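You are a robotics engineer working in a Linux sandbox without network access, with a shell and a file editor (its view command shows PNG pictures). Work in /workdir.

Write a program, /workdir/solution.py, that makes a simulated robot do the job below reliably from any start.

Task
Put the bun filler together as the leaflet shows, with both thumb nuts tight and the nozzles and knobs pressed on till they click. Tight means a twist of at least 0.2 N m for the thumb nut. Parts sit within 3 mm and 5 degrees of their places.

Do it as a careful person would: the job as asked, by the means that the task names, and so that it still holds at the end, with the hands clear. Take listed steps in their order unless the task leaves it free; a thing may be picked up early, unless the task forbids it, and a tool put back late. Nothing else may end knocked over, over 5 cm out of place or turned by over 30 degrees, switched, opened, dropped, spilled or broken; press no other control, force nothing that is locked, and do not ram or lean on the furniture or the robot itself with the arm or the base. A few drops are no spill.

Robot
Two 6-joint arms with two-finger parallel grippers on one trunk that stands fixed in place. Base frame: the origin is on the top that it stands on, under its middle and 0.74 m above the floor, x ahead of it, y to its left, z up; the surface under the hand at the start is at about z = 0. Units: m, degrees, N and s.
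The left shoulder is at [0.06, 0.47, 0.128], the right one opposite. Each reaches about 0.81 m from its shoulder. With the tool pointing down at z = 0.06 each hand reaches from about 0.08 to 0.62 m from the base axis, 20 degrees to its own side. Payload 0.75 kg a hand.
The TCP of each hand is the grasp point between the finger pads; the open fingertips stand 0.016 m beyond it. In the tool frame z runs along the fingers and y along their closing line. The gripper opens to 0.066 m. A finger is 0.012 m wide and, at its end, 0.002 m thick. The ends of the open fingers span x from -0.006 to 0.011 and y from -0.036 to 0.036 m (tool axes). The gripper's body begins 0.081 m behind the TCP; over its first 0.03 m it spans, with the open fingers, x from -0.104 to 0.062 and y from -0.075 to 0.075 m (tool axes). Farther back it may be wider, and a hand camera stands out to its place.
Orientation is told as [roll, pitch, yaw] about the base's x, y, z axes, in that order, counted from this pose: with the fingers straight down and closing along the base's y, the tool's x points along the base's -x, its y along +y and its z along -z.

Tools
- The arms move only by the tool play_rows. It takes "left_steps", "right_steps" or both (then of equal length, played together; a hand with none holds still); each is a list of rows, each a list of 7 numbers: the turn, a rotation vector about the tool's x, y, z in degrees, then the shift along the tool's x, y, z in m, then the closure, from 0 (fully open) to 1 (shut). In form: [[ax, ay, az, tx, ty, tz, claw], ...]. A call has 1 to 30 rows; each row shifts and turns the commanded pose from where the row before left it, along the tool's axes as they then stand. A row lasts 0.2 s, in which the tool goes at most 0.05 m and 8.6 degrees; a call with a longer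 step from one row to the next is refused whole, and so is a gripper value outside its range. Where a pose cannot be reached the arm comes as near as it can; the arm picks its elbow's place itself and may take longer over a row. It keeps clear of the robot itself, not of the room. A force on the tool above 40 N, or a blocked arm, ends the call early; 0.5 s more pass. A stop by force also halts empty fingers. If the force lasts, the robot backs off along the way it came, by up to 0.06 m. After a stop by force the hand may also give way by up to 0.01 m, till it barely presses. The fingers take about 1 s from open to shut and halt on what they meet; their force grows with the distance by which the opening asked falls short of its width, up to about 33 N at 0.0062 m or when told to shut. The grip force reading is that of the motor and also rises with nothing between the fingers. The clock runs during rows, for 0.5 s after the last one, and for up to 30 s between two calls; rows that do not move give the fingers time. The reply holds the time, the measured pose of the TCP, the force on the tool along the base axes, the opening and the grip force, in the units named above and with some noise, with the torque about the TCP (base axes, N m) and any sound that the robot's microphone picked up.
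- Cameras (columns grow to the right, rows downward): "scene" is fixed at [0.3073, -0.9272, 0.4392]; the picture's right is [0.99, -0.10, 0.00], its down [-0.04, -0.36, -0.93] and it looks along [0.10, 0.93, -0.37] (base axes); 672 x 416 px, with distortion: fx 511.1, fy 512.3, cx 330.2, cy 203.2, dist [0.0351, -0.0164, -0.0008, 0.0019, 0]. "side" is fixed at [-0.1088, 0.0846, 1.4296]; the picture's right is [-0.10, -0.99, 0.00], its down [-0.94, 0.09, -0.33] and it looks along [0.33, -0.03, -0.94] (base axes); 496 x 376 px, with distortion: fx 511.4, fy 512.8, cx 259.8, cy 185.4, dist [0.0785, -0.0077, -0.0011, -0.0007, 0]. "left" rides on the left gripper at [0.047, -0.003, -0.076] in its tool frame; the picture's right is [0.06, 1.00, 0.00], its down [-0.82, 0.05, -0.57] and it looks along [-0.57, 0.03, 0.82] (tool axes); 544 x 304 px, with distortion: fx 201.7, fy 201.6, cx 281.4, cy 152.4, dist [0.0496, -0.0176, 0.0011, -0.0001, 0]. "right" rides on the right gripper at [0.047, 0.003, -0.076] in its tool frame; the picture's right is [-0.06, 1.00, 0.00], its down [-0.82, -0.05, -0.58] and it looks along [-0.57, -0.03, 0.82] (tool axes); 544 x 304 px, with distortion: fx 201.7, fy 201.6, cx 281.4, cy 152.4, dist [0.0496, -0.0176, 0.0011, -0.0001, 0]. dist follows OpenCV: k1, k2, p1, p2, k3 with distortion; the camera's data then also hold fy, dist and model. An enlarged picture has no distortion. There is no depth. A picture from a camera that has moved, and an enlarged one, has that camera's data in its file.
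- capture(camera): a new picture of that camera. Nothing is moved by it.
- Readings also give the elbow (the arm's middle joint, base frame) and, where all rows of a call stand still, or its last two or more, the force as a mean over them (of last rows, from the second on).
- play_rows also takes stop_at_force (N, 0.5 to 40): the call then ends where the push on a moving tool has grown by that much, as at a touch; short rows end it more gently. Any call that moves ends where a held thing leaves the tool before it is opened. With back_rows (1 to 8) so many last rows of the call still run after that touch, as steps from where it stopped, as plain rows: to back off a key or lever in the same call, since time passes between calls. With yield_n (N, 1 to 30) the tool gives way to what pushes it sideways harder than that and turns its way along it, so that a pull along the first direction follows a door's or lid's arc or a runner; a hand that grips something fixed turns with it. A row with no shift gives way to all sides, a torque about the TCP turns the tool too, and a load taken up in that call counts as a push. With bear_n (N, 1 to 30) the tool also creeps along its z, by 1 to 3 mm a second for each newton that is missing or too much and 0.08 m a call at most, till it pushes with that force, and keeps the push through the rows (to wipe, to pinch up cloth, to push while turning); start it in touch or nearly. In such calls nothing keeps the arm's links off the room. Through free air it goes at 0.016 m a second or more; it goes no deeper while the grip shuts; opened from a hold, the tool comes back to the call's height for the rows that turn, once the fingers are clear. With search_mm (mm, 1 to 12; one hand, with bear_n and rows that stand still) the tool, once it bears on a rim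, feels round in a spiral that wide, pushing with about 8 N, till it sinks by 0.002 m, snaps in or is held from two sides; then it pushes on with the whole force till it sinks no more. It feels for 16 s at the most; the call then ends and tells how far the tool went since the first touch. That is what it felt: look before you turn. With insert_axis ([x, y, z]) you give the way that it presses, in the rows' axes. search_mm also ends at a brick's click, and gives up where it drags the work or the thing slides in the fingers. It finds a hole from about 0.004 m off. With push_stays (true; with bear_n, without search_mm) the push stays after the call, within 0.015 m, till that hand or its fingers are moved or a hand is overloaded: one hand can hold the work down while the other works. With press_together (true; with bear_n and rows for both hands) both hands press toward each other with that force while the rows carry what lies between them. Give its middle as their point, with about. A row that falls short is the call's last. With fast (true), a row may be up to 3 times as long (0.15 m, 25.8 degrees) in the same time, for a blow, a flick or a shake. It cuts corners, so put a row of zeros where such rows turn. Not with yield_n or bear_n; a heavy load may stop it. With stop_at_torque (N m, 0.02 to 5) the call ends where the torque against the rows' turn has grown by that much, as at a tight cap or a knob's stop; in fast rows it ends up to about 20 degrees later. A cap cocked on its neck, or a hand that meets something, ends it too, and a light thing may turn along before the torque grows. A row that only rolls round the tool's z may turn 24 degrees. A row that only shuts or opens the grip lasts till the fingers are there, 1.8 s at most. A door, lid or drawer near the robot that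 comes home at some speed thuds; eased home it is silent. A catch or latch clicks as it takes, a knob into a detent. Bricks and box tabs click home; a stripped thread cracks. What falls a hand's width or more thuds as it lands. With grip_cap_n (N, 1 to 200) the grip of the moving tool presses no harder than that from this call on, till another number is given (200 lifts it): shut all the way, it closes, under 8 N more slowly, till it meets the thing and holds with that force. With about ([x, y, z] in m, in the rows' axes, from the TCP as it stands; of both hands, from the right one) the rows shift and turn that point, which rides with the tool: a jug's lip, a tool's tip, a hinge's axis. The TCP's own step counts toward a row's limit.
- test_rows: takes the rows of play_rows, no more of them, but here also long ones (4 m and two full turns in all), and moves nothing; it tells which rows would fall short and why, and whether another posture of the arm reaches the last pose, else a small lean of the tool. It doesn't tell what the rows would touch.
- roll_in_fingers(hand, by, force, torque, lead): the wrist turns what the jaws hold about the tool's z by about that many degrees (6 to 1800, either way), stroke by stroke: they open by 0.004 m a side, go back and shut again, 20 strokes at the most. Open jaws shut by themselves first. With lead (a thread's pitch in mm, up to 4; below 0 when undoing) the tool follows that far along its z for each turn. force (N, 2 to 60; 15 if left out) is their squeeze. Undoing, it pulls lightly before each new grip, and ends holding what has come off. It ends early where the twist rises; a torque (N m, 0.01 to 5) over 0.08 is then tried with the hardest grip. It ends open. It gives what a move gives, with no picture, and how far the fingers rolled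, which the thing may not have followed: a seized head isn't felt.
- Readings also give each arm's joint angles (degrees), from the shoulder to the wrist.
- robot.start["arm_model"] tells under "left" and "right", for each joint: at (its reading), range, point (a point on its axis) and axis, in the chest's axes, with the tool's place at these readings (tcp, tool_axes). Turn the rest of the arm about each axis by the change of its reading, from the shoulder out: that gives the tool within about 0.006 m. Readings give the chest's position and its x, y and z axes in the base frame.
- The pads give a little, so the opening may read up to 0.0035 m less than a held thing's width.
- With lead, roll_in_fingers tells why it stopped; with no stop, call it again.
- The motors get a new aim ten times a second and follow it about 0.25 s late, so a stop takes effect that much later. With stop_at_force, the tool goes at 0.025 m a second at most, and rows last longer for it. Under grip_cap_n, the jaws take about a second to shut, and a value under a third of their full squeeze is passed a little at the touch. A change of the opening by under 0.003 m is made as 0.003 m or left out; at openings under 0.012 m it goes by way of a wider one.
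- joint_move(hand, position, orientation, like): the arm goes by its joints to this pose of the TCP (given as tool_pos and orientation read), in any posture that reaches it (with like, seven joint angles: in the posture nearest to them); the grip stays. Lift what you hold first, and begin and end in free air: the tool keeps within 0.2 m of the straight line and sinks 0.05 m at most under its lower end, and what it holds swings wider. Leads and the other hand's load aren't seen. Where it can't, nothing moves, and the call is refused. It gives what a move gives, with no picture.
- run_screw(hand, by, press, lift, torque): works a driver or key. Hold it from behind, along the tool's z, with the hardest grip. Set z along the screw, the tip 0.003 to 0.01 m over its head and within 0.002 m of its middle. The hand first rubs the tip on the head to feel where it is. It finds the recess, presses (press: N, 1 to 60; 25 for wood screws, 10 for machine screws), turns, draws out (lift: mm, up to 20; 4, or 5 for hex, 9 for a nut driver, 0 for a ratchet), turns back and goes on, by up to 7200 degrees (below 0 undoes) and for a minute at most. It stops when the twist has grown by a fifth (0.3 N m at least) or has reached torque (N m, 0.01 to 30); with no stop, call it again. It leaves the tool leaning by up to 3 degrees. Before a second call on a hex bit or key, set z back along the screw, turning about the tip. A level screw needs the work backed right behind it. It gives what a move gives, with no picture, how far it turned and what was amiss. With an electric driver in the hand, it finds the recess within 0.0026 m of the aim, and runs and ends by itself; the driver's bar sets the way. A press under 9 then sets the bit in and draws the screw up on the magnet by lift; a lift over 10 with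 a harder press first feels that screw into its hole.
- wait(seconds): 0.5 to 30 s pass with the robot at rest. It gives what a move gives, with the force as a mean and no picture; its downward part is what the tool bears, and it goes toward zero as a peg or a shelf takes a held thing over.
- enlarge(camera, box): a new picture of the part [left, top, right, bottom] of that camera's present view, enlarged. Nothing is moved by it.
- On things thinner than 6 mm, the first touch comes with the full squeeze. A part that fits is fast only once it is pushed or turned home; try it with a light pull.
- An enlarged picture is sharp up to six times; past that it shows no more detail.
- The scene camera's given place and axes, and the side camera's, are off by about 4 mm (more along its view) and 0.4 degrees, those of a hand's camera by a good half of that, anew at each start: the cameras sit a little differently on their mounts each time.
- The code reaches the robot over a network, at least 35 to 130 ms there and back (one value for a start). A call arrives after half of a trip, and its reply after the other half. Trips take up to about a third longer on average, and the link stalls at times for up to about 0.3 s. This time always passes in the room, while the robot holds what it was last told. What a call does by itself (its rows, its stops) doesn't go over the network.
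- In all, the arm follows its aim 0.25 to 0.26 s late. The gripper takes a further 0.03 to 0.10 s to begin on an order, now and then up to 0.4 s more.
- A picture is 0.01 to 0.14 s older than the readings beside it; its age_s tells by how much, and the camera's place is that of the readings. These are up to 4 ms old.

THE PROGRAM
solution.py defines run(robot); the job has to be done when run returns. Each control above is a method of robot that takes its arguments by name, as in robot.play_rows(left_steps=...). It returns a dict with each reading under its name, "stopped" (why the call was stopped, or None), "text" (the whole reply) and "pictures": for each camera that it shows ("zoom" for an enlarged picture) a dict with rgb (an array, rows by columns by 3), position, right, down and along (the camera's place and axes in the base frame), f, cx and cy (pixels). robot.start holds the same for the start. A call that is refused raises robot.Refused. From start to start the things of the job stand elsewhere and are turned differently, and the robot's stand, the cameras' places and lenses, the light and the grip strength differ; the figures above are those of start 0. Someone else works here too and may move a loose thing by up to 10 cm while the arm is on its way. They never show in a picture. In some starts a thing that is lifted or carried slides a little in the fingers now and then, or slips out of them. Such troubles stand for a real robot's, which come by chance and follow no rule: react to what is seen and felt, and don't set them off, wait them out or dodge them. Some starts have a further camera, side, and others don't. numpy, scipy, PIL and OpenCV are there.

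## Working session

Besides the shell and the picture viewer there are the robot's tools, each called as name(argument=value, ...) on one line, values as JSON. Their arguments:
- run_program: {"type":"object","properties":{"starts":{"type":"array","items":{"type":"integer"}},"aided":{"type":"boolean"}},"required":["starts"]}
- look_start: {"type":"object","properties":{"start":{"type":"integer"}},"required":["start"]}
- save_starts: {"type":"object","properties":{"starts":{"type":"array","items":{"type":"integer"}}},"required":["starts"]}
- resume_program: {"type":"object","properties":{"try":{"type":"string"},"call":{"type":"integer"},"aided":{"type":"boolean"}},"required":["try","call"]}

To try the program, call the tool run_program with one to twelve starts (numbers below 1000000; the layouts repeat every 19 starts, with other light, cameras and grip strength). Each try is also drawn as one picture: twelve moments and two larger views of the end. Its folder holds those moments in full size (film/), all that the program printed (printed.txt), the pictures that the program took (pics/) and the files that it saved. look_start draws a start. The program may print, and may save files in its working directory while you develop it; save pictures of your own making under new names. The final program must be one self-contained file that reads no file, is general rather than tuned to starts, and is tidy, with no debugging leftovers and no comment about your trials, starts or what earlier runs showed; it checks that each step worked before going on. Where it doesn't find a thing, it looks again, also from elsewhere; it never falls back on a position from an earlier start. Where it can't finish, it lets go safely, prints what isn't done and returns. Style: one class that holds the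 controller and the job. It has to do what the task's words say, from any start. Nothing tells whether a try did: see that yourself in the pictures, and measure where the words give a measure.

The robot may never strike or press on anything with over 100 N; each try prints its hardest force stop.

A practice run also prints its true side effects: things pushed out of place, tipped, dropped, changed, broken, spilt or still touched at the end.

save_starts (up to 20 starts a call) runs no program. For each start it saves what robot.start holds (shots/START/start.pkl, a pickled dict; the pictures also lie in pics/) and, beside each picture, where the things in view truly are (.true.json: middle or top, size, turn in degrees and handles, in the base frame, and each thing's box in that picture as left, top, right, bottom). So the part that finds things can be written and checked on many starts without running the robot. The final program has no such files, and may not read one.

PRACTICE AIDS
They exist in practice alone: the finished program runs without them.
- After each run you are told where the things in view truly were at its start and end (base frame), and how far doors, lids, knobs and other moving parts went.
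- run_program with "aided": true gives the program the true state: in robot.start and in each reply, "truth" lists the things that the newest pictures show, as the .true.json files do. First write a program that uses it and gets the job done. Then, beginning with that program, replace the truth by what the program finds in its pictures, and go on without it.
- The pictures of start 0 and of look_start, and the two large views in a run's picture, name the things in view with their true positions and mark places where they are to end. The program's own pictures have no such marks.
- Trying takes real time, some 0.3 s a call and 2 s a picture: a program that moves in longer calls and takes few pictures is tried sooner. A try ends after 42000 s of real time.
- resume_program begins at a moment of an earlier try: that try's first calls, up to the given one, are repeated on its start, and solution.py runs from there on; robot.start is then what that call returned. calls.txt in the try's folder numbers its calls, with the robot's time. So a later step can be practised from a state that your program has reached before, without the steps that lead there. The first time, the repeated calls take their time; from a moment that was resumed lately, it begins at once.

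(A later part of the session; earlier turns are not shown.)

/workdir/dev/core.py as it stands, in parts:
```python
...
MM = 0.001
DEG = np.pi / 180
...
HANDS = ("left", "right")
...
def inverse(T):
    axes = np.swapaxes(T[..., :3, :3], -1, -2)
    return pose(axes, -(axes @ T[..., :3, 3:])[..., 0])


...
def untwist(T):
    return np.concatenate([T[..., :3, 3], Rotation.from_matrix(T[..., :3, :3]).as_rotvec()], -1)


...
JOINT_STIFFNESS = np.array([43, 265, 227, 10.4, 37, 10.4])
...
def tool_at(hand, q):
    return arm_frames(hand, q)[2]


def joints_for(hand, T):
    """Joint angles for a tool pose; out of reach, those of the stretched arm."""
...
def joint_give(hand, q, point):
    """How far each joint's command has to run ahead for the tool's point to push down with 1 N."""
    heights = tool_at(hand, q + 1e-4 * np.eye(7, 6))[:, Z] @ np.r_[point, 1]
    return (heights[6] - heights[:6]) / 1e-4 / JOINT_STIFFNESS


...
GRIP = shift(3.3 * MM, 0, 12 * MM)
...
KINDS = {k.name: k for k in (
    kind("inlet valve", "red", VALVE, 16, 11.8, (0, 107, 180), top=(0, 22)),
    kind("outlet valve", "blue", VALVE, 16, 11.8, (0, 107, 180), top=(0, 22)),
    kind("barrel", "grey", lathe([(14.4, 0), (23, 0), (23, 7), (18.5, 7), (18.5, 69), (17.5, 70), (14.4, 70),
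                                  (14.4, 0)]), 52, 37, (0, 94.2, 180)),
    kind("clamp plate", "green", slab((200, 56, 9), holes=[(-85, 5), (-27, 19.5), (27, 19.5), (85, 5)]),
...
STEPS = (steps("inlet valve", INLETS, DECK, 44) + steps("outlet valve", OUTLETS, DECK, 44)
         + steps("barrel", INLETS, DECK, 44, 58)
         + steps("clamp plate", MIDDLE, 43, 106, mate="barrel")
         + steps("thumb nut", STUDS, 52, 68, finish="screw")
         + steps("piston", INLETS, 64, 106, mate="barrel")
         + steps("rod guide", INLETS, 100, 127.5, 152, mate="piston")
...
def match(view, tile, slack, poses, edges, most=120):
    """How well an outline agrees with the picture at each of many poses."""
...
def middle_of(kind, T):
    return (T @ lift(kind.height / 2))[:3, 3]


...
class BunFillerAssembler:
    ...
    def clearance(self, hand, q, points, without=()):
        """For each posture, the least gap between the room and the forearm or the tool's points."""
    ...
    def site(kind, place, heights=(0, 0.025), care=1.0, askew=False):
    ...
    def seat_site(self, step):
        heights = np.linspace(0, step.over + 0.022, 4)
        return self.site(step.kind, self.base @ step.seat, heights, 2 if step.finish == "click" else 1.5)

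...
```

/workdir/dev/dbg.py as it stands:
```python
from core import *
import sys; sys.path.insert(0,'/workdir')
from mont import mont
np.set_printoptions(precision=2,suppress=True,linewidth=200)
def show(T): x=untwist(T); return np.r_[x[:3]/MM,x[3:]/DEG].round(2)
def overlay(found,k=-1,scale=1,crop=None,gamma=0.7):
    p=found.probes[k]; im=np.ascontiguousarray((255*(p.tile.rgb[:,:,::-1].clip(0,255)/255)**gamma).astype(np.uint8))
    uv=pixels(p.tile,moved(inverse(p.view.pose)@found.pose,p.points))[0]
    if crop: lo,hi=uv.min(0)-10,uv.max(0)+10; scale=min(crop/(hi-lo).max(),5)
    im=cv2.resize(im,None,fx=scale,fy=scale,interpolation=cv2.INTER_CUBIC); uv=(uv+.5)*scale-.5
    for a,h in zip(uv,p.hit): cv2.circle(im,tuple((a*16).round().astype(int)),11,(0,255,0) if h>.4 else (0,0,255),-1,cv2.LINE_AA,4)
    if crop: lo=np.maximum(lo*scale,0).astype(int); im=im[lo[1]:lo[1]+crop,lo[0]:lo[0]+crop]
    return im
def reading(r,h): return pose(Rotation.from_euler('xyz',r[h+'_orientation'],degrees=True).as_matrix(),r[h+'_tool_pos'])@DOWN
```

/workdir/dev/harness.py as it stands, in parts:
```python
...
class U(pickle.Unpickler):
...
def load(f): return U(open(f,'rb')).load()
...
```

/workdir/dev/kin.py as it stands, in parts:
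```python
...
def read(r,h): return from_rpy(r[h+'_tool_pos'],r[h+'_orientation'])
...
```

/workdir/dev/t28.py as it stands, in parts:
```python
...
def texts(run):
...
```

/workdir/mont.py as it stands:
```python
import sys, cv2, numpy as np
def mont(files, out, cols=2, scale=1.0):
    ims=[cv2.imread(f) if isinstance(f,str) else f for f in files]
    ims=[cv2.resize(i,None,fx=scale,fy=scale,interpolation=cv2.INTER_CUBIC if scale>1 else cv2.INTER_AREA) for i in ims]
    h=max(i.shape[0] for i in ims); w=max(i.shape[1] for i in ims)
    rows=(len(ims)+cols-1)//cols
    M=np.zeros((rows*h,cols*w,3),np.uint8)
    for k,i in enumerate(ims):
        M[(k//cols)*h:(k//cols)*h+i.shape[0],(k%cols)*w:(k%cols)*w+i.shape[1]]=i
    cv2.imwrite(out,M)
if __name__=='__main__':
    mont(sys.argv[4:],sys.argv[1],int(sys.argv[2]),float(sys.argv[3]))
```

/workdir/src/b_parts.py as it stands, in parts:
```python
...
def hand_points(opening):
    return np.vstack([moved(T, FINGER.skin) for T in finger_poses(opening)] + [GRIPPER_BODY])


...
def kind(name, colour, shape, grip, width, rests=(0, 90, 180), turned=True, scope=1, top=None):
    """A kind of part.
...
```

View /workdir/runs/042_start32/film.png

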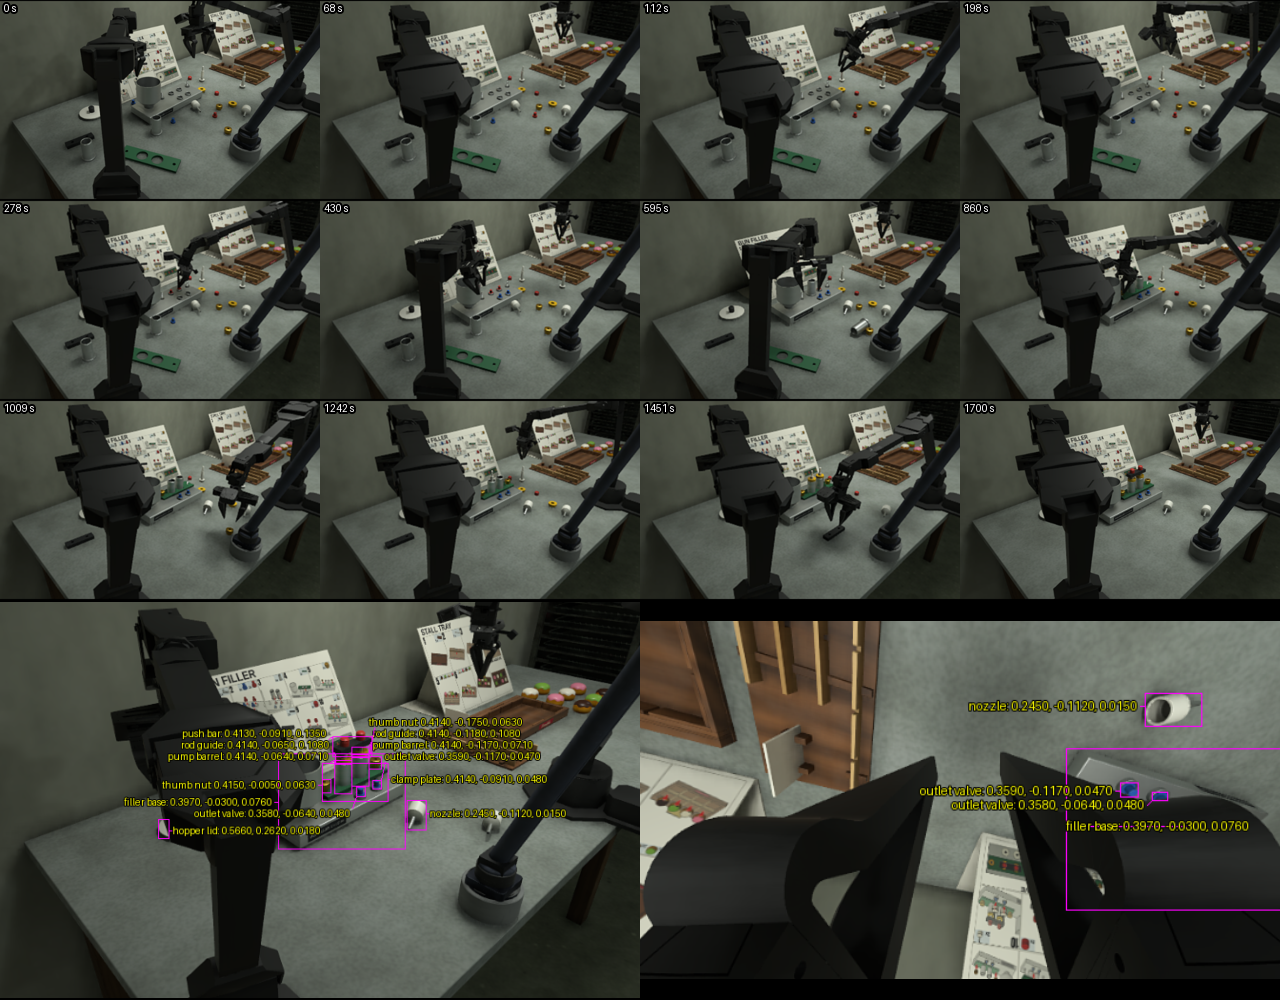

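```bash
cd /workdir; ./tx 042 32 1137 1160 right | cut -c1-330; ./lg 042 32 | sed -n '/STEP 4 /,/STEP 5/p' | grep -vE "settle True| fit q| seek q" | cut -c1-200 | head -40; ./lg 042 32 | grep " thing "
```

```text
--- 1137 right: 1 [0.275,-0.1199,0.2074] [-6.5,-9.7,-5.4] [0.2,-0.07,0.03] 0.0196 0.0 [55.9,16.7,0.0,72.2,5.3,100.5,37.7]
--- 1138 right: 17 [0.1092,-0.1689,0.0783] [1.2,3.2,4.1] [-0.13,0.02,-0.1] 0.0196 0.1 [91.7,19.2,0.0,102.4,-16.8,93.6,-19.3]
--- 1140 right: 5 [0.1077,-0.1668,0.0456] [0.4,4.4,1.5] [-0.2,0.05,-0.07] 0.0196 0.0 [92.1,22.9,0.0,103.9,-17.2,88.7,-18.6]
--- 1142 right: 4 [0.1074,-0.1657,0.0378] [0.5,1.6,3.2] [-0.18,0.04,-0.05] 0.0196 0.1 [92.2,23.9,0.0,104.1,-17.2,87.4,-18.1] !right hand out of reach, approached as far as the arm can: row 2 (row 
--- 1143 right: 4 [0.1074,-0.1659,0.0376] [0.6,1.3,3.7] [-0.18,0.04,-0.08] 0.0196 0.0 [92.2,23.9,0.0,104.1,-17.2,87.4,-18.1] !right hand out of reach, approached as far as the arm can: row 1 (row 
--- 1144 left: 1 [0.1074,-0.1661,0.0375] [-0.3,0.4,3.2] [-0.21,0.01,-0.05] 0.0196 0.1 [92.2,23.9,0.0,104.2,-17.2,87.4,-18.1]
--- 1145 right: 1 [0.1074,-0.166,0.0366] [0.3,-0.1,2.8] [0.02,-0.02,-0.01] 0.0275 0.1 [92.3,24.0,0.0,104.3,-17.4,87.1,-18.1]
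--- 1146 right: 4 [0.1074,-0.1675,0.0374] [0.0,2.4,-4.7] [0.22,0.0,0.09] 0.0275 0.1 [92.3,24.0,0.0,104.3,-17.4,87.7,-18.2] !right hand out of reach, approached as far as the arm can: row 1 (row 
--- 1147 right: 1 [0.1074,-0.1674,0.0378] [0.3,6.1,-3.4] [-0.16,-0.02,-0.06] 0.0196 0.0 [92.3,23.9,0.0,104.3,-17.4,87.7,-18.3]
--- 1148 right: 4 [0.1073,-0.1672,0.0391] [0.1,4.3,-5.5] [0.2,0.03,0.06] 0.0196 0.0 [92.3,23.7,0.0,104.3,-17.4,87.7,-18.4] !right hand out of reach, approached as far as the arm can: row 1 (row 
--- 1149 right: 3 [0.1071,-0.1672,0.0907] [-0.2,-0.3,-5.3] [0.21,0.04,0.0] 0.0196 0.1 [92.3,17.6,0.0,102.0,-17.4,94.6,-20.0]
--- 1151 right: 6 [0.1075,-0.1666,0.0546] [0.8,2.0,4.3] [-0.19,-0.05,0.0] 0.0196 0.1 [92.2,21.3,0.0,104.1,-17.3,89.0,-18.5]
--- 1152 right: 3 [0.1077,-0.1688,0.0514] [-0.7,-5.4,1.6] [0.08,0.02,0.02] 0.0196 0.1 [92.2,22.0,0.0,104.1,-17.3,89.4,-18.7]
--- 1153 right: 2 [0.1082,-0.1684,0.0487] [0.3,-9.9,0.0] [0.04,0.0,-0.04] 0.0196 0.1 [92.1,22.7,0.0,103.9,-17.3,89.4,-18.7]
--- 1155 right: 5 [0.1084,-0.1687,0.0395] [-0.9,2.9,4.1] [-0.2,0.0,-0.04] 0.0196 0.0 [92.0,23.6,0.0,104.4,-17.2,87.9,-18.6] !right hand out of reach, approached as far as the arm can: row 2 (row 
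--- 1156 right: 4 [0.1088,-0.1691,0.0378] [-0.4,1.5,3.0] [0.08,0.06,-0.04] 0.0196 0.1 [92.0,23.9,0.0,104.5,-17.3,87.8,-18.6] !right hand out of reach, approached as far as the arm can: row 1 (row 
--- 1157 left: 1 [0.1088,-0.1694,0.0377] [0.2,0.6,3.5] [0.03,0.09,-0.02] 0.0196 0.0 [92.0,23.9,0.0,104.5,-17.3,87.8,-18.6]
--- 1158 right: 1 [0.1089,-0.1696,0.0375] [0.2,1.5,3.5] [-0.1,-0.05,0.0] 0.0275 0.1 [92.0,23.9,0.0,104.6,-17.3,87.8,-18.6]
--- 1159 right: 4 [0.1092,-0.1746,0.0527] [0.5,-2.2,-5.4] [0.19,0.09,0.01] 0.0275 0.2 [92.0,22.7,0.0,104.0,-17.4,91.4,-19.2]
--- 1160 right: 1 [0.1093,-0.1736,0.0548] [-0.9,-3.9,-4.6] [0.18,0.01,0.05] 0.0196 0.1 [92.0,22.6,0.0,103.7,-17.4,91.8,-19.3]
[259 403s] STEP 4 barrel
[259 403s] PLAN barrel [343. 132. 59.] None 0s
[259 403s] PRINT Setback: the barrel cannot be reached where it was seen
[262 408s] STEP 4 barrel
[267 416s] SPOT left [237. 250. 301.] 7s 1 looks ['barrel']
[267 416s] MISSING []
[267 416s] PLAN barrel [343. 132. 59.] None 0s
[267 416s] PRINT Setback: the barrel cannot be reached where it was seen
[269 425s] STEP 4 barrel
[280 430s] SPOT left [243. 130. 298.] 11s 8 looks []
[291 445s] SPOT left [242. 129. 298.] 10s 8 looks []
[298 460s] SPOT left [242. -0. 297.] 7s 4 looks []
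[302 471s] SPOT left [371. 260. 298.] 5s 1 looks ['barrel']
[302 471s] MISSING []
[302 471s] PLAN barrel [284. 145. -2.] right 30/30 cost 6.4 to seat 0s
[302 471s] PLAN barrel [342. 402. -1.] left 5/5 cost 4.3 to [180. -25. 0.] 0s
[302 471s] PICK barrel left [342. 402. -1.] cost 4.27 slant 0.00 lean 5.00
[311 487s] hold [3.5 0.2 10.5] axis [-4.2 -0.4] w 36.20
[314 495s] hold [3.7 0.2 10.6] axis [-4. -0.4] w 36.20
[317 501s] PLAN barrel [284. 145. -2.] right 30/30 cost 6.4 to seat 0s
[317 501s] PLAN barrel [180. -26. -1.] right 10/10 cost 2.3 to seat 0s
[317 501s] PICK barrel right [180. -26. -1.] cost 2.25 slant 0.00 lean 10.00
[327 516s] hold [3.8 0. 11.5] axis [-8.9 0.1] w 36.00
[330 520s] hold [3.7 -0.1 11.7] axis [-9.2 0.2] w 36.00
[333 525s] SINK True [0.3 0.1 -0.4] F [3.2, 4.1, 7.1]
[335 527s] PRESS 6 False 6:-0.3,-0.5,-0.6/7 0:-0.4,-0.7,-0.6/6
[341 534s] PLACED barrel [0.1 0.5 -1.6 0.6 0.2 -0.] clicked False truth pump barrel [1. 2. 0.] tilt 0
[341 534s] checkpoint 4
[341 534s] STEP 5 barrel
[128 206s] thing rod guide [193. -236. 7.] [0. 0. 1.] truth rod guide [3. 3. 1.] tilt 0
[128 206s] thing thumb nut [219. -168. 12.] [0. 0. 1.] truth thumb nut [1. 2. -1.] tilt 0
[128 206s] thing thumb nut [98. -49. 11.] [0. 0. 1.] 
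[128 206s] thing clamp plate [197. 261. 4.] [0. 0. 1.] truth clamp plate [-4. 1. 1.] tilt 0
[128 206s] thing barrel [287. 146. 34.] [0. 0. 1.] truth pump barrel [-3. 2. 1.] tilt 0
[128 206s] thing inlet valve [196. -105. 11.] [0. 0. 1.] truth inlet valve [0. 1. 0.] tilt 0
[128 206s] thing outlet valve [288. 52. 11.] [0. 0. 1.] truth outlet valve [-2. 3. 0.] tilt 0
[128 206s] thing knob [505. -310. 10.] [0. 0. 1.] 
[128 206s] thing nozzle [276. -87. 18.] [-0.87 0.5 0.] truth nozzle [-0. 2. 0.] tilt 90
[128 206s] thing nozzle [114. -203. 17.] [-0.34 0.94 0.] 
[128 206s] thing lid [570. 255. 20.] [0. 0. 1.] truth hopper lid [-4. 7. -2.] tilt 0
[128 206s] thing outlet valve [515. 72. 12.] [0. 0. 1.] truth outlet valve [-5. 11. -1.] tilt 0
[128 206s] thing rod guide [372. -238. 9.] [0. 0. 1.] truth rod guide [3. -1. -1.] tilt 0
[128 206s] thing knob [302. -266. 10.] [0. 0. 1.] 
[128 206s] thing piston [444. -330. 45.] [0. 0. 1.] truth piston [1. 0. -1.] tilt 0
[128 206s] thing piston [254. -421. 46.] [0. 0. 1.] truth piston [5. -1. -2.] tilt 0
[128 206s] thing push bar [433. 386. 6.] [0. 0. 1.] truth push bar [-1. 3. 1.] tilt 0
[128 206s] thing inlet valve [503. -25. 10.] [0. 0. 1.] truth inlet valve [2. 2. 1.] tilt 0
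[128 206s] thing barrel [343. 97. 56.] [-0.01 -1. -0.07] 
[351 549s] STOP stopped in row 9 (right hand): the held thing left the tool; the commanded pose is now the measured one
[431 674s] STOP stopped in row 5 (left hand): the held thing left the tool; the commanded pose is now the measured one
```

```bash
cd /workdir; grep -A40 -E "^--- 1142 " runs/042_start32/texts.txt | grep -i "reach" | head -1; grep -h "out of reach" runs/0[34]*/texts.txt | sed 's/[0-9.]\+/N/g' | sort | uniq -c | sort -rn | head; cd dev; cat > t47.py <<'E'
from harness import *
run=sys.argv[1]; d=load(f'/workdir/runs/{run}/ck_end.pkl'); st=d['st']
for i,v in enumerate(st['views']):
    for c in v['close']:
        name,T,q,e,P=max(c['res'],key=lambda r:r[2])
        if c['ok'] or q>.33: print(i,c['ok'],name,'zz%.2f'%T[2,2],(middle_of(KINDS[name],P)/MM).round(),'q%.2f e%.0f'%(q,e),'s%.2f'%max(g.score for g in c['rivals']))
E
python t47.py 042_start32; ls ../runs/042_start32/dbg | grep _id | tr '\n' ' '
```

```text
right hand out of reach, approached as far as the arm can: row 2 (row 2: the arm would meet the robot's body; short by 0.011 m and 0.0 degrees)
     22 left hand out of reach, approached as far as the arm can: row N (row N: joint N, N at its end (N is at the shoulder); short by N m and N degrees)
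     14 right hand out of reach, approached as far as the arm can: row N (row N: the arm would meet the robot's body; short by N m and N degrees)
      6 left hand out of reach, approached as far as the arm can: row N (row N: the arm is stretched; short by N m and N degrees)
      4 right hand out of reach, approached as far as the arm can: row N (row N: joint N at its end (N is at the shoulder); short by N m and N degrees)
      3 left hand out of reach, approached as far as the arm can: row N (row N: joint N, N, N at its end (N is at the shoulder); short by N m and N degrees)
      3 left hand out of reach, approached as far as the arm can: row N (row N: joint N at its end (N is at the shoulder); short by N m and N degrees)
      2 right hand out of reach, approached as far as the arm can: row N (row N: the arm would meet the other arm; short by N m and N degrees)
0 True rod guide zz1.00 [ 193. -236.    7.] q0.80 e149 s0.85
0 True thumb nut zz1.00 [ 219. -168.   12.] q0.63 e223 s0.80
0 True thumb nut zz1.00 [ 98. -49.  11.] q0.66 e218 s0.78
0 True clamp plate zz1.00 [197. 261.   4.] q0.76 e329 s0.72
0 True barrel zz1.00 [287. 146.  34.] q0.55 e263 s0.71
0 True inlet valve zz1.00 [ 195. -105.   11.] q0.87 e137 s0.75
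0 True outlet valve zz1.00 [288.  52.  11.] q0.66 e140 s0.80
0 True knob zz1.00 [ 505. -310.   10.] q0.80 e138 s0.60
0 True nozzle zz0.00 [276. -87.  18.] q0.67 e228 s0.57
0 True nozzle zz0.00 [ 114. -203.   18.] q0.61 e194 s0.52
1 True lid zz1.00 [570. 255.  20.] q0.61 e194 s0.86
1 True outlet valve zz1.00 [515.  72.  12.] q0.68 e116 s0.73
2 True rod guide zz1.00 [ 372. -238.    9.] q0.79 e142 s0.84
2 True knob zz1.00 [ 302. -266.   10.] q0.85 e137 s0.83
2 True piston zz1.00 [ 444. -330.   45.] q0.61 e209 s0.63
2 True piston zz1.00 [ 254. -421.   46.] q0.70 e106 s0.60
3 True push bar zz1.00 [433. 386.   6.] q0.80 e168 s0.58
4 True inlet valve zz1.00 [503. -25.  10.] q0.81 e136 s0.78
5 True barrel zz-0.07 [343.  97.  56.] q0.46 e246 s0.55
6 True barrel zz1.00 [284. 144.  33.] q0.52 e261 s0.63
8 False barrel zz1.00 [342. 402.  33.] q0.44 e264 s0.52
10 True barrel zz1.00 [342. 402.  34.] q0.45 e153 s0.66
11 False nozzle zz0.00 [ 244. -117.   19.] q0.33 e201 s0.55
11 False nozzle zz-0.35 [ 243. -116.   14.] q0.57 e200 s0.49
11 False nozzle zz0.00 [403. -22.  53.] q0.43 e228 s0.43
12 False nozzle zz-0.35 [ 243. -115.   14.] q0.59 e200 s0.55
13 True barrel zz-0.07 [122. -38.  19.] q0.68 e260 s0.62
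14 True clamp plate zz1.00 [193. 248.   4.] q0.60 e431 s0.69
15 True nozzle zz-0.35 [ 244. -112.   12.] q0.65 e245 s0.66
0075_id.jpg 0076_id.jpg 0077_id.jpg 0078_id.jpg 0079_id.jpg 0080_id.jpg 0081_id.jpg 0082_id.jpg 0083_id.jpg 0084_id.jpg 0085_id.jpg 0086_id.jpg 0087_id.jpg 0088_id.jpg 0089_id.jpg 0090_id.jpg 0095_id.jpg 0096_id.jpg 0097_id.jpg 0098_id.jpg 0102_id.jpg 0103_id.jpg 0104_id.jpg 0105_id.jpg 0106_id.jpg 0107_id.jpg 0108_id.jpg 0112_id.jpg 0113_id.jpg 0114_id.jpg 0119_id.jpg 0120_id.jpg 0121_id.jpg 0126_id.jpg 0127_id.jpg 0128_id.jpg 0267_id.jpg 0273_id.jpg 0274_id.jpg 0275_id.jpg 0276_id.jpg 0277_id.jpg 0278_id.jpg 0279_id.jpg 0280_id.jpg 0284_id.jpg 0285_id.jpg 0286_id.jpg 0287_id.jpg 0288_id.jpg 0289_id.jpg 0290_id.jpg 0291_id.jpg 0295_id.jpg 0296_id.jpg 0297_id.jpg 0298_id.jpg 0302_id.jpg 0358_id.jpg 0359_id.jpg 0360_id.jpg 0361_id.jpg 0362_id.jpg 0363_id.jpg 0364_id.jpg 0368_id.jpg 0369_id.jpg 0370_id.jpg 0371_id.jpg 0372_id.jpg 0373_id.jpg 0374_id.jpg 0375_id.jpg 0379_id.jpg 0438_id.jpg 1136_id.jpg 
```

```bash
cd /workdir; D=runs/042_start32/dbg; python mont.py /tmp/m.jpg 3 0.6 $D/0079_id.jpg $D/0128_id.jpg $D/0267_id.jpg $D/0284_id.jpg $D/0302_id.jpg $D/0360_id.jpg $D/0358_id.jpg $D/0368_id.jpg $D/1136_id.jpg
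```

```text
(no output)
```

View /tmp/m.jpg

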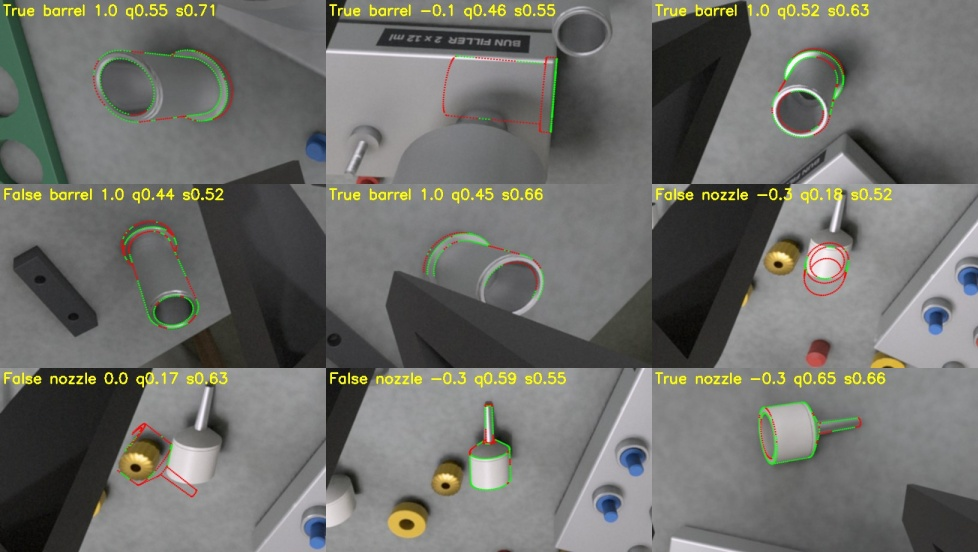

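```bash
cd /workdir; ./tx 042 40 1098 1128 left | cut -c1-250;  ./tx 042 40 1053 1061 right | cut -c1-250; grep -B32 "meet the other arm" runs/0[34]*/texts.txt | grep -E "^runs.*(---|other arm)" | cut -c1-260; cd dev; cat > t48.py <<'E'
from harness import *
d=load('/workdir/runs/042_start40/ck_16.pkl'); s=BunFillerAssembler.__new__(BunFillerAssembler); vars(s).update(d['st']); print(show(s.base),show(s.leaflet))
for i,drop in ((17,0),(17,1),(16,1)):
    if drop: s.things=[t for t in s.things if not(t.kind.name=='nozzle' and t.state=='seated')]
    step=STEPS[i]; site=s.seat_site(step); th=Record(kind=step.kind); o=[]; pts=hand_points(step.kind.width+.012)
    for side,hand in enumerate(HANDS):
        for turn,lean in zip(*np.nonzero(np.isfinite(site.costs[side]))):
            tools=site.ways@site.tools[turn,lean]; q=joints_for(hand,tools)
            o.append((round(float(s.clearance(hand,q,pts,[th]).min()/MM),1),hand[0],int(turn*15),int(lean*5-175),round(float(site.costs[side,turn,lean]),1),round(q[0,2]/DEG)))
    print(i,drop,sorted([x for x in o if x[0]>-8],key=lambda x:x[4])[:14])
E
python t48.py
```

```text
--- 1099 left: 3 [0.494,-0.0087,0.1324] [-12.3,9.2,-0.6] [-0.09,-0.09,0.1] 0.007 32.8 [36.7,44.4,0.0,52.8,46.1,60.1,-75.3]
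--- 1100 left: 4 [0.4904,-0.008,0.1152] [2.6,-1.8,2.4] [0.14,0.02,-0.09] 0.007 32.8 [36.8,44.6,0.0,55.6,47.3,58.4,-77.8]
--- 1101 left: 2 [0.4924,-0.0095,0.1145] [-12.6,8.8,-0.8] [-0.1,-0.13,0.13] 0.007 33.0 [36.7,45.4,0.0,54.3,47.3,58.9,-77.6]
--- 1102 left: 2 [0.4934,-0.0081,0.1121] [6.7,-5.9,0.5] [0.13,0.08,-0.13] 0.007 32.5 [36.5,45.4,0.0,54.6,47.5,58.7,-77.8]
--- 1103 left: 3 [0.495,-0.0073,0.108] [4.4,-1.6,7.3] [0.19,0.16,-0.23] 0.007 33.0 [36.4,45.5,0.0,55.5,48.4,57.7,-78.7]
--- 1104 left: 13 [0.494,-0.0066,0.106] [-6.0,2.4,2.8] [-0.31,-0.19,0.22] 0.007 32.9 [36.6,44.9,0.0,56.9,48.3,56.6,-79.6]
--- 1105 left: 2 [0.4937,-0.0042,0.1037] [-8.5,4.2,12.1] [-0.43,-0.05,0.21] 0.007 33.1 [36.8,45.1,0.0,56.0,45.5,57.6,-79.0]
--- 1106 left: 2 [0.4933,-0.0038,0.1029] [2.3,-6.7,16.2] [-0.38,0.27,-0.06] 0.007 33.4 [37.0,45.0,0.0,55.9,44.4,57.6,-79.0]
--- 1107 left: 2 [0.4928,-0.0041,0.1028] [-9.4,-1.0,16.2] [-0.58,0.05,0.25] 0.007 32.7 [37.3,45.0,0.0,55.4,42.8,57.8,-78.8]
--- 1108 left: 2 [0.4926,-0.0045,0.1028] [7.2,-13.6,27.3] [-0.44,0.48,-0.11] 0.007 32.9 [37.5,45.1,0.0,55.0,41.9,57.9,-78.5]
--- 1109 left: 2 [0.4918,-0.0042,0.101] [-9.8,-4.1,24.2] [-0.68,0.13,0.25] 0.0071 33.0 [37.9,45.0,0.0,54.8,40.1,58.0,-78.4]
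--- 1110 left: 2 [0.4917,-0.0033,0.0987] [2.3,-12.6,29.1] [-0.49,0.41,-0.04] 0.0073 33.7 [38.1,45.1,0.0,54.7,38.6,58.1,-78.3]
--- 1111 left: 2 [0.4921,0.0,0.0947] [6.1,-16.4,34.0] [-0.48,0.31,0.04] 0.0073 33.9 [38.3,45.1,0.0,54.7,36.6,58.3,-78.2]
--- 1112 left: 2 [0.4915,0.0002,0.0957] [-2.1,2.0,0.3] [0.24,-0.07,-0.01] 0.0073 33.0 [38.3,44.9,0.0,54.8,36.6,58.4,-78.5] !stopped in row 2 (left hand): the force on the tool passed its limit a
--- 1113 left: 4 [0.4964,0.0029,0.0966] [-2.1,6.3,-3.4] [0.69,0.26,-0.39] 0.0075 33.3 [35.9,45.5,0.0,56.4,45.8,58.4,-79.1]
--- 1114 left: 2 [0.4941,-0.0041,0.1009] [-4.0,3.4,-1.8] [0.19,0.09,-0.21] 0.0173 0.1 [36.3,45.5,0.0,56.3,47.6,57.8,-79.1]
--- 1115 left: 5 [0.4946,-0.0042,0.1527] [0.0,-0.3,-4.9] [-0.14,-0.13,0.13] 0.0173 0.0 [36.3,42.5,0.0,52.3,45.3,61.3,-74.2]
--- 1116 left: 6 [0.4927,0.0681,0.2064] [6.9,-5.1,-1.2] [-0.18,-0.11,0.08] 0.0173 0.1 [34.4,34.0,0.0,50.4,27.0,75.0,-60.3]
--- 1117 left: 1 [0.4921,0.0697,0.2077] [0.1,-0.1,-4.2] [-0.05,-0.19,0.09] 0.066 0.1 [34.3,33.6,0.0,50.9,26.8,74.9,-60.2]
--- 1120 left: 1 [0.4924,0.0704,0.209] [2.2,-1.5,-1.5] [-0.01,-0.11,0.08] 0.0138 0.2 [34.2,33.5,0.0,50.8,26.8,75.0,-60.2]
--- 1121 left: 30 [0.4869,-0.0066,0.1373] [-0.6,2.4,-2.1] [0.08,0.17,-0.03] 0.0138 0.0 [45.5,58.9,0.0,13.2,8.4,88.4,158.6]
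--- 1122 left: 1 [0.489,-0.0094,0.1377] [2.3,-1.8,-3.9] [0.17,0.22,-0.08] 0.0138 0.1 [45.6,59.7,0.0,11.9,8.3,88.0,158.7]
--- 1125 left: 3 [0.4883,-0.0105,0.1411] [10.3,-10.7,1.2] [0.13,0.03,0.04] 0.0138 0.1 [45.7,51.7,0.0,27.6,8.7,78.2,157.0]
--- 1126 left: 3 [0.4882,-0.0118,0.1399] [-2.4,3.6,1.4] [0.15,0.17,-0.06] 0.0138 0.2 [45.8,52.3,0.0,26.6,8.6,78.7,157.1]
--- 1127 left: 1 [0.4882,-0.0123,0.1365] [3.6,-4.1,3.6] [0.2,0.09,0.0] 0.0218 0.1 [45.8,52.5,0.0,26.9,8.6,78.3,157.1]
--- 1128 left: 5 [0.4812,-0.0057,0.171] [2.9,-4.0,-2.2] [-0.05,-0.08,0.01] 0.0218 0.0 [45.8,50.5,0.0,23.9,8.7,82.9,157.7]

--- 1053 right: 2 [0.4887,-0.0688,0.1018] [-5.7,-4.2,-0.5] [0.12,-0.22,-0.04] 0.007 33.2 [38.7,42.3,0.0,51.2,13.4,75.1,-44.4]
--- 1054 right: 4 [0.488,-0.068,0.0952] [3.0,1.7,6.3] [-0.28,0.14,0.0] 0.007 33.3 [38.8,42.2,0.0,52.5,13.6,73.6,-44.5]
--- 1055 right: 13 [0.4877,-0.0686,0.0927] [6.0,4.7,11.0] [0.05,-0.02,0.04] 0.007 32.7 [38.8,42.2,0.0,53.1,13.6,73.1,-45.0]
--- 1056 right: 2 [0.4875,-0.0688,0.0923] [0.4,2.0,14.1] [0.37,-0.1,-0.03] 0.007 32.9 [39.0,42.1,0.0,53.1,13.0,73.1,-44.9]
--- 1057 right: 2 [0.4873,-0.0704,0.0915] [-3.2,0.1,16.4] [0.34,-0.08,-0.01] 0.007 32.8 [39.1,42.1,0.0,53.1,12.3,73.5,-44.8]
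--- 1058 right: 2 [0.4878,-0.0712,0.0894] [1.9,3.8,20.6] [0.22,0.14,0.02] 0.007 33.2 [39.2,42.3,0.0,53.1,11.7,73.5,-44.8]
--- 1059 right: 2 [0.4876,-0.071,0.0894] [-8.7,-1.3,16.4] [0.55,-0.15,-0.1] 0.007 33.3 [39.4,42.3,0.0,53.0,11.1,73.6,-44.8] !heard: snap
--- 1060 right: 3 [0.4878,-0.0712,0.089] [1.6,1.5,8.0] [-0.21,-0.05,0.08] 0.007 32.9 [38.8,42.4,0.0,53.2,13.0,73.5,-44.8]
--- 1061 right: 2 [0.4865,-0.0715,0.0843] [2.7,2.9,3.4] [-0.17,0.15,0.04] 0.017 0.1 [38.7,42.5,0.0,53.8,13.3,73.0,-45.0]
runs/035_start12/texts.txt---- 487 play_rows {'right_steps': 16}
runs/035_start12/texts.txt:right hand out of reach, approached as far as the arm can: row 12 (row 12: the arm would meet the other arm; short by 0.006 m and 1.0 degrees)
runs/035_start12/texts.txt---- 489 play_rows {'right_steps': 11}
runs/035_start12/texts.txt:right hand out of reach, approached as far as the arm can: row 8 (row 8: the arm would meet the other arm; short by 0.007 m and 1.0 degrees)
[446.48 -85.56   0.     0.     0.    84.82] [556.89 -50.86   0.     0.     0.     1.69]
17 0 [(-5.7, 'r', 315, 30, 4.5, 59), (-5.7, 'r', 330, 30, 4.5, 59), (-5.7, 'l', 225, 30, 4.6, 59), (-6.5, 'l', 240, 30, 4.8, 57), (-3.1, 'l', 210, 30, 5.0, 56), (-6.5, 'r', 300, 30, 5.1, 55), (-4.9, 'r', 345, 30, 5.1, 55), (-6.7, 'l', 225, 35, 5.2, 66), (-6.7, 'r', 315, 35, 5.2, 67), (-6.7, 'r', 330, 35, 5.2, 67), (-3.2, 'l', 210, 35, 5.3, 64), (-6.7, 'l', 240, 35, 5.3, 65), (-6.7, 'r', 300, 35, 5.4, 63), (-3.3, 'r', 345, 35, 5.4, 63)]
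17 1 [(-5.7, 'r', 315, 30, 4.5, 59), (-5.7, 'r', 330, 30, 4.5, 59), (-5.7, 'l', 225, 30, 4.6, 59), (-6.5, 'l', 240, 30, 4.8, 57), (-3.1, 'l', 210, 30, 5.0, 56), (-6.5, 'r', 300, 30, 5.1, 55), (-4.9, 'r', 345, 30, 5.1, 55), (-6.7, 'l', 225, 35, 5.2, 66), (-6.7, 'r', 315, 35, 5.2, 67), (-6.7, 'r', 330, 35, 5.2, 67), (-3.2, 'l', 210, 35, 5.3, 64), (-6.7, 'l', 240, 35, 5.3, 65), (-6.7, 'r', 300, 35, 5.4, 63), (-3.3, 'r', 345, 35, 5.4, 63)]
16 1 [(-4.0, 'r', 315, 20, 2.5, 61), (-0.7, 'r', 330, 20, 2.6, 61), (-4.1, 'r', 300, 20, 2.7, 59), (-6.4, 'r', 300, 25, 3.0, 67), (-4.5, 'r', 315, 25, 3.0, 69), (-1.8, 'r', 330, 25, 3.0, 68), (3.6, 'r', 345, 20, 3.0, 58), (1.0, 'r', 345, 25, 3.1, 65), (-6.4, 'r', 285, 25, 3.2, 62), (-5.9, 'r', 285, 20, 3.5, 55), (7.9, 'r', 0, 25, 3.6, 59), (-5.8, 'r', 315, 15, 3.6, 52), (-4.2, 'r', 330, 15, 3.7, 52), (-7.2, 'r', 285, 30, 4.0, 68)]
```

```bash
cd /workdir/dev; cat > rd.py <<'E'
from harness import *
import re
def readings(run):
    out={}
    for blk in open(f'/workdir/runs/{run}/texts.txt').read().split('--- ')[1:]:
        n=int(blk.split()[0]); r={}
        for l in blk.split('\n')[1:]:
            m=re.match(r'([a-z_ ]+): (\[.*\]|[-0-9.]+)$',l)
            if m: r[m[1]]=eval(m[2])
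        out[n]=r
    return out
def jac(hand,q):
    T=tool_at(hand,q); return np.array([np.r_[(U[:3,3]-T[:3,3]),untwist(U@inverse(T))[3:]] for U in tool_at(hand,q+1e-5*np.eye(6))]).T/1e-5
E
cat > t49.py <<'E'
from rd import *
R=readings('042_start40')
for hand,ck,ns,pushes in (('left','pre17',range(1104,1112),[0,*np.linspace(6,28,9)]),('right','pre16',range(1055,1060),[0,*np.linspace(6,28,9)])):
    arm=load(f'/workdir/runs/042_start40/ck_{ck}.pkl')['st']['arms'][hand]; print(hand,'offset',arm.offset/DEG)
    for n,p in zip(ns,pushes):
        r=R[n]; q=joints_for(hand,reading(r,hand)); tau=jac(hand,q).T@np.r_[r[hand+'_force'],r[hand+'_torque']]
        if not p: q0=q; give=joint_give(hand,q+arm.offset,arm.hold[:3,3]); T0=tool_at(hand,q+arm.offset); print('give',give/DEG)
        T=tool_at(hand,q+arm.offset)
        print(n,'%.0f'%p,'dq',(q-q0)/DEG,'defl',tau/JOINT_STIFFNESS/DEG,'grip',((T-T0)@GRIP)[:3,3]/MM,'rot',untwist(T@inverse(T0))[3:]/DEG)
E
python t49.py
```

```text
left offset [ 0.66  0.18 -0.01  1.49  2.44 -2.06]
give [ 0.    0.14  0.09  0.68  0.05 -0.01]
1104 0 dq [0. 0. 0. 0. 0. 0.] defl [-2.13 -0.43 -0.05 -2.99  1.21  0.04] grip [0. 0. 0.] rot [0. 0. 0.]
1105 6 dq [-0.22  0.2  -0.97  2.78  1.03 -0.59] defl [-2.66 -1.67 -0.77 -9.73  1.54 -0.52] grip [ 0.03  3.18 -2.59] rot [ 2.09 -1.13 -1.09]
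1106 9 dq [-0.41  0.15 -1.13  3.89  1.12 -0.65] defl [ -2.5   -2.25  -1.83 -16.16  -2.12  -0.79] grip [-0.19  3.85 -3.49] rot [ 2.88 -1.83 -1.5 ]
1107 12 dq [-0.73  0.09 -1.44  5.31  1.16 -0.73] defl [ -6.18  -2.24  -1.28 -16.64   0.97  -1.1 ] grip [-0.39  3.87 -3.74] rot [ 3.8  -2.88 -2.04]
1108 14 dq [-0.94  0.15 -1.84  6.26  1.32 -1.06] defl [ -3.43  -3.78  -3.26 -26.1   -4.87  -1.38] grip [-0.41  3.7  -3.83] rot [ 4.42 -3.38 -2.28]
1109 17 dq [-1.34  0.1  -2.05  8.16  1.36 -1.17] defl [ -8.22  -3.34  -2.13 -23.96   0.02  -1.46] grip [-0.86  4.45 -5.78] rot [ 5.78 -4.61 -2.96]
1110 20 dq [-1.56  0.2  -2.29  9.63  1.53 -1.24] defl [ -5.85  -4.03  -3.25 -27.3   -4.03  -1.33] grip [-0.72  5.74 -8.17] rot [ 6.91 -5.44 -3.5 ]
1111 22 dq [-1.68  0.25 -2.34 11.53  1.87 -1.32] defl [ -5.57  -4.75  -4.   -30.17  -6.17  -1.27] grip [ -0.1    9.59 -12.24] rot [ 8.55 -6.28 -4.1 ]
right offset [ 0.35  0.13 -0.64  1.73 -1.66 -3.77]
give [ 0.    0.13  0.09 -0.29  0.07 -0.  ]
1055 0 dq [0. 0. 0. 0. 0. 0.] defl [-0.48 -1.46 -1.37  2.94 -3.02 -0.24] grip [0. 0. 0.] rot [0. 0. 0.]
1056 6 dq [ 0.23 -0.   -0.03 -0.73  0.05  0.16] defl [ 0.89 -1.86 -1.37  5.94 -1.77  0.04] grip [-0.18 -0.28 -0.48] rot [-0.56 -0.39  0.15]
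1057 9 dq [ 0.33  0.02 -0.06 -1.43  0.38  0.19] defl [ 1.75 -2.11 -1.34  6.95 -0.6  -0.02] grip [-0.38 -1.99 -1.39] rot [-1.3  -0.57  0.37]
1058 12 dq [ 0.44  0.28 -0.25 -2.07  0.54  0.29] defl [ 1.18 -2.64 -1.98  7.66 -2.36  0.14] grip [ 0.13 -2.88 -3.59] rot [-1.93 -0.77  0.48]
1059 14 dq [ 0.62  0.28 -0.31 -2.54  0.57  0.22] defl [ 3.75 -2.11 -1.09  9.73  0.69  0.41] grip [-0.05 -2.73 -3.63] rot [-2.28 -1.12  0.77]
```

```bash
cd /workdir; ls; ls src dev runs | head -150; wc -l src/*.py dev/core.py
```

```text
__pycache__
dev
lg
mont.py
pics
runs
shots
sm
solution.py
src
start0
tx
v
dev:
__pycache__
base_fit.pkl
base_fit2.pkl
base_p.pkl
bundle.py
bundle2.py
core.py
dbg.py
ed.py
exp1.py
exp2.py
exp3.py
exp4.py
harness.py
kin.py
leaflets.pkl
obs.pkl
obs2.pkl
plot.py
rd.py
shapes0.py
shapes1.py
simple.py
t1.py
t10.py
t11.py
t12.py
t13.py
t14.py
t15.py
t16.py
t17.py
t18.py
t19.py
t2.py
t20.py
t21.py
t22.py
t23.py
t24.py
t25.py
t26.py
t27.py
t28.py
t3.py
t30.py
t31.py
t32.py
t33.py
t34.py
t35.py
t36.py
t37.py
t38.py
t39.py
t4.py
t40.py
t41.py
t42.py
t43.py
t44.py
t45.py
t46.py
t47.py
t48.py
t49.py
t5.py
t6.py
t7.py
t8.py
t9.py
traced_solution.py
vis.py
x1.py
x2.py

runs:
002_start1
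003_start0
004_start0
005_start0
005_start21
006_start0
006_start19
006_start3
007_start0
008_start0
008_start3
009_start0
009_start11
009_start2
009_start4
010_start0
011_start0
012_start0
013_start0
014_start0
015_start0
016_start0
017_start0
018_start0
019_start0
020_start0
021_start0
022_start0
023_start0
024_start0
025_start0
026_start0
027_start0
028_start0
029_start0
029_start1
030_start1
031_start1
032_start1
033_start1
034_start12
035_start12
036_start12
037_start2
038_start16
039_start16
040_start16
041_start16
042_start32
042_start40

src:
a_geometry.py
b_parts.py
build.sh
c_vision.py
d_motion.py
e_looking.py
f_searching.py
g_planning.py
h_handling.py
   339 src/a_geometry.py
   115 src/b_parts.py
   241 src/c_vision.py
   260 src/d_motion.py
   159 src/e_looking.py
    99 src/f_searching.py
   136 src/g_planning.py
   426 src/h_handling.py
  1775 dev/core.py
  3550 total
```

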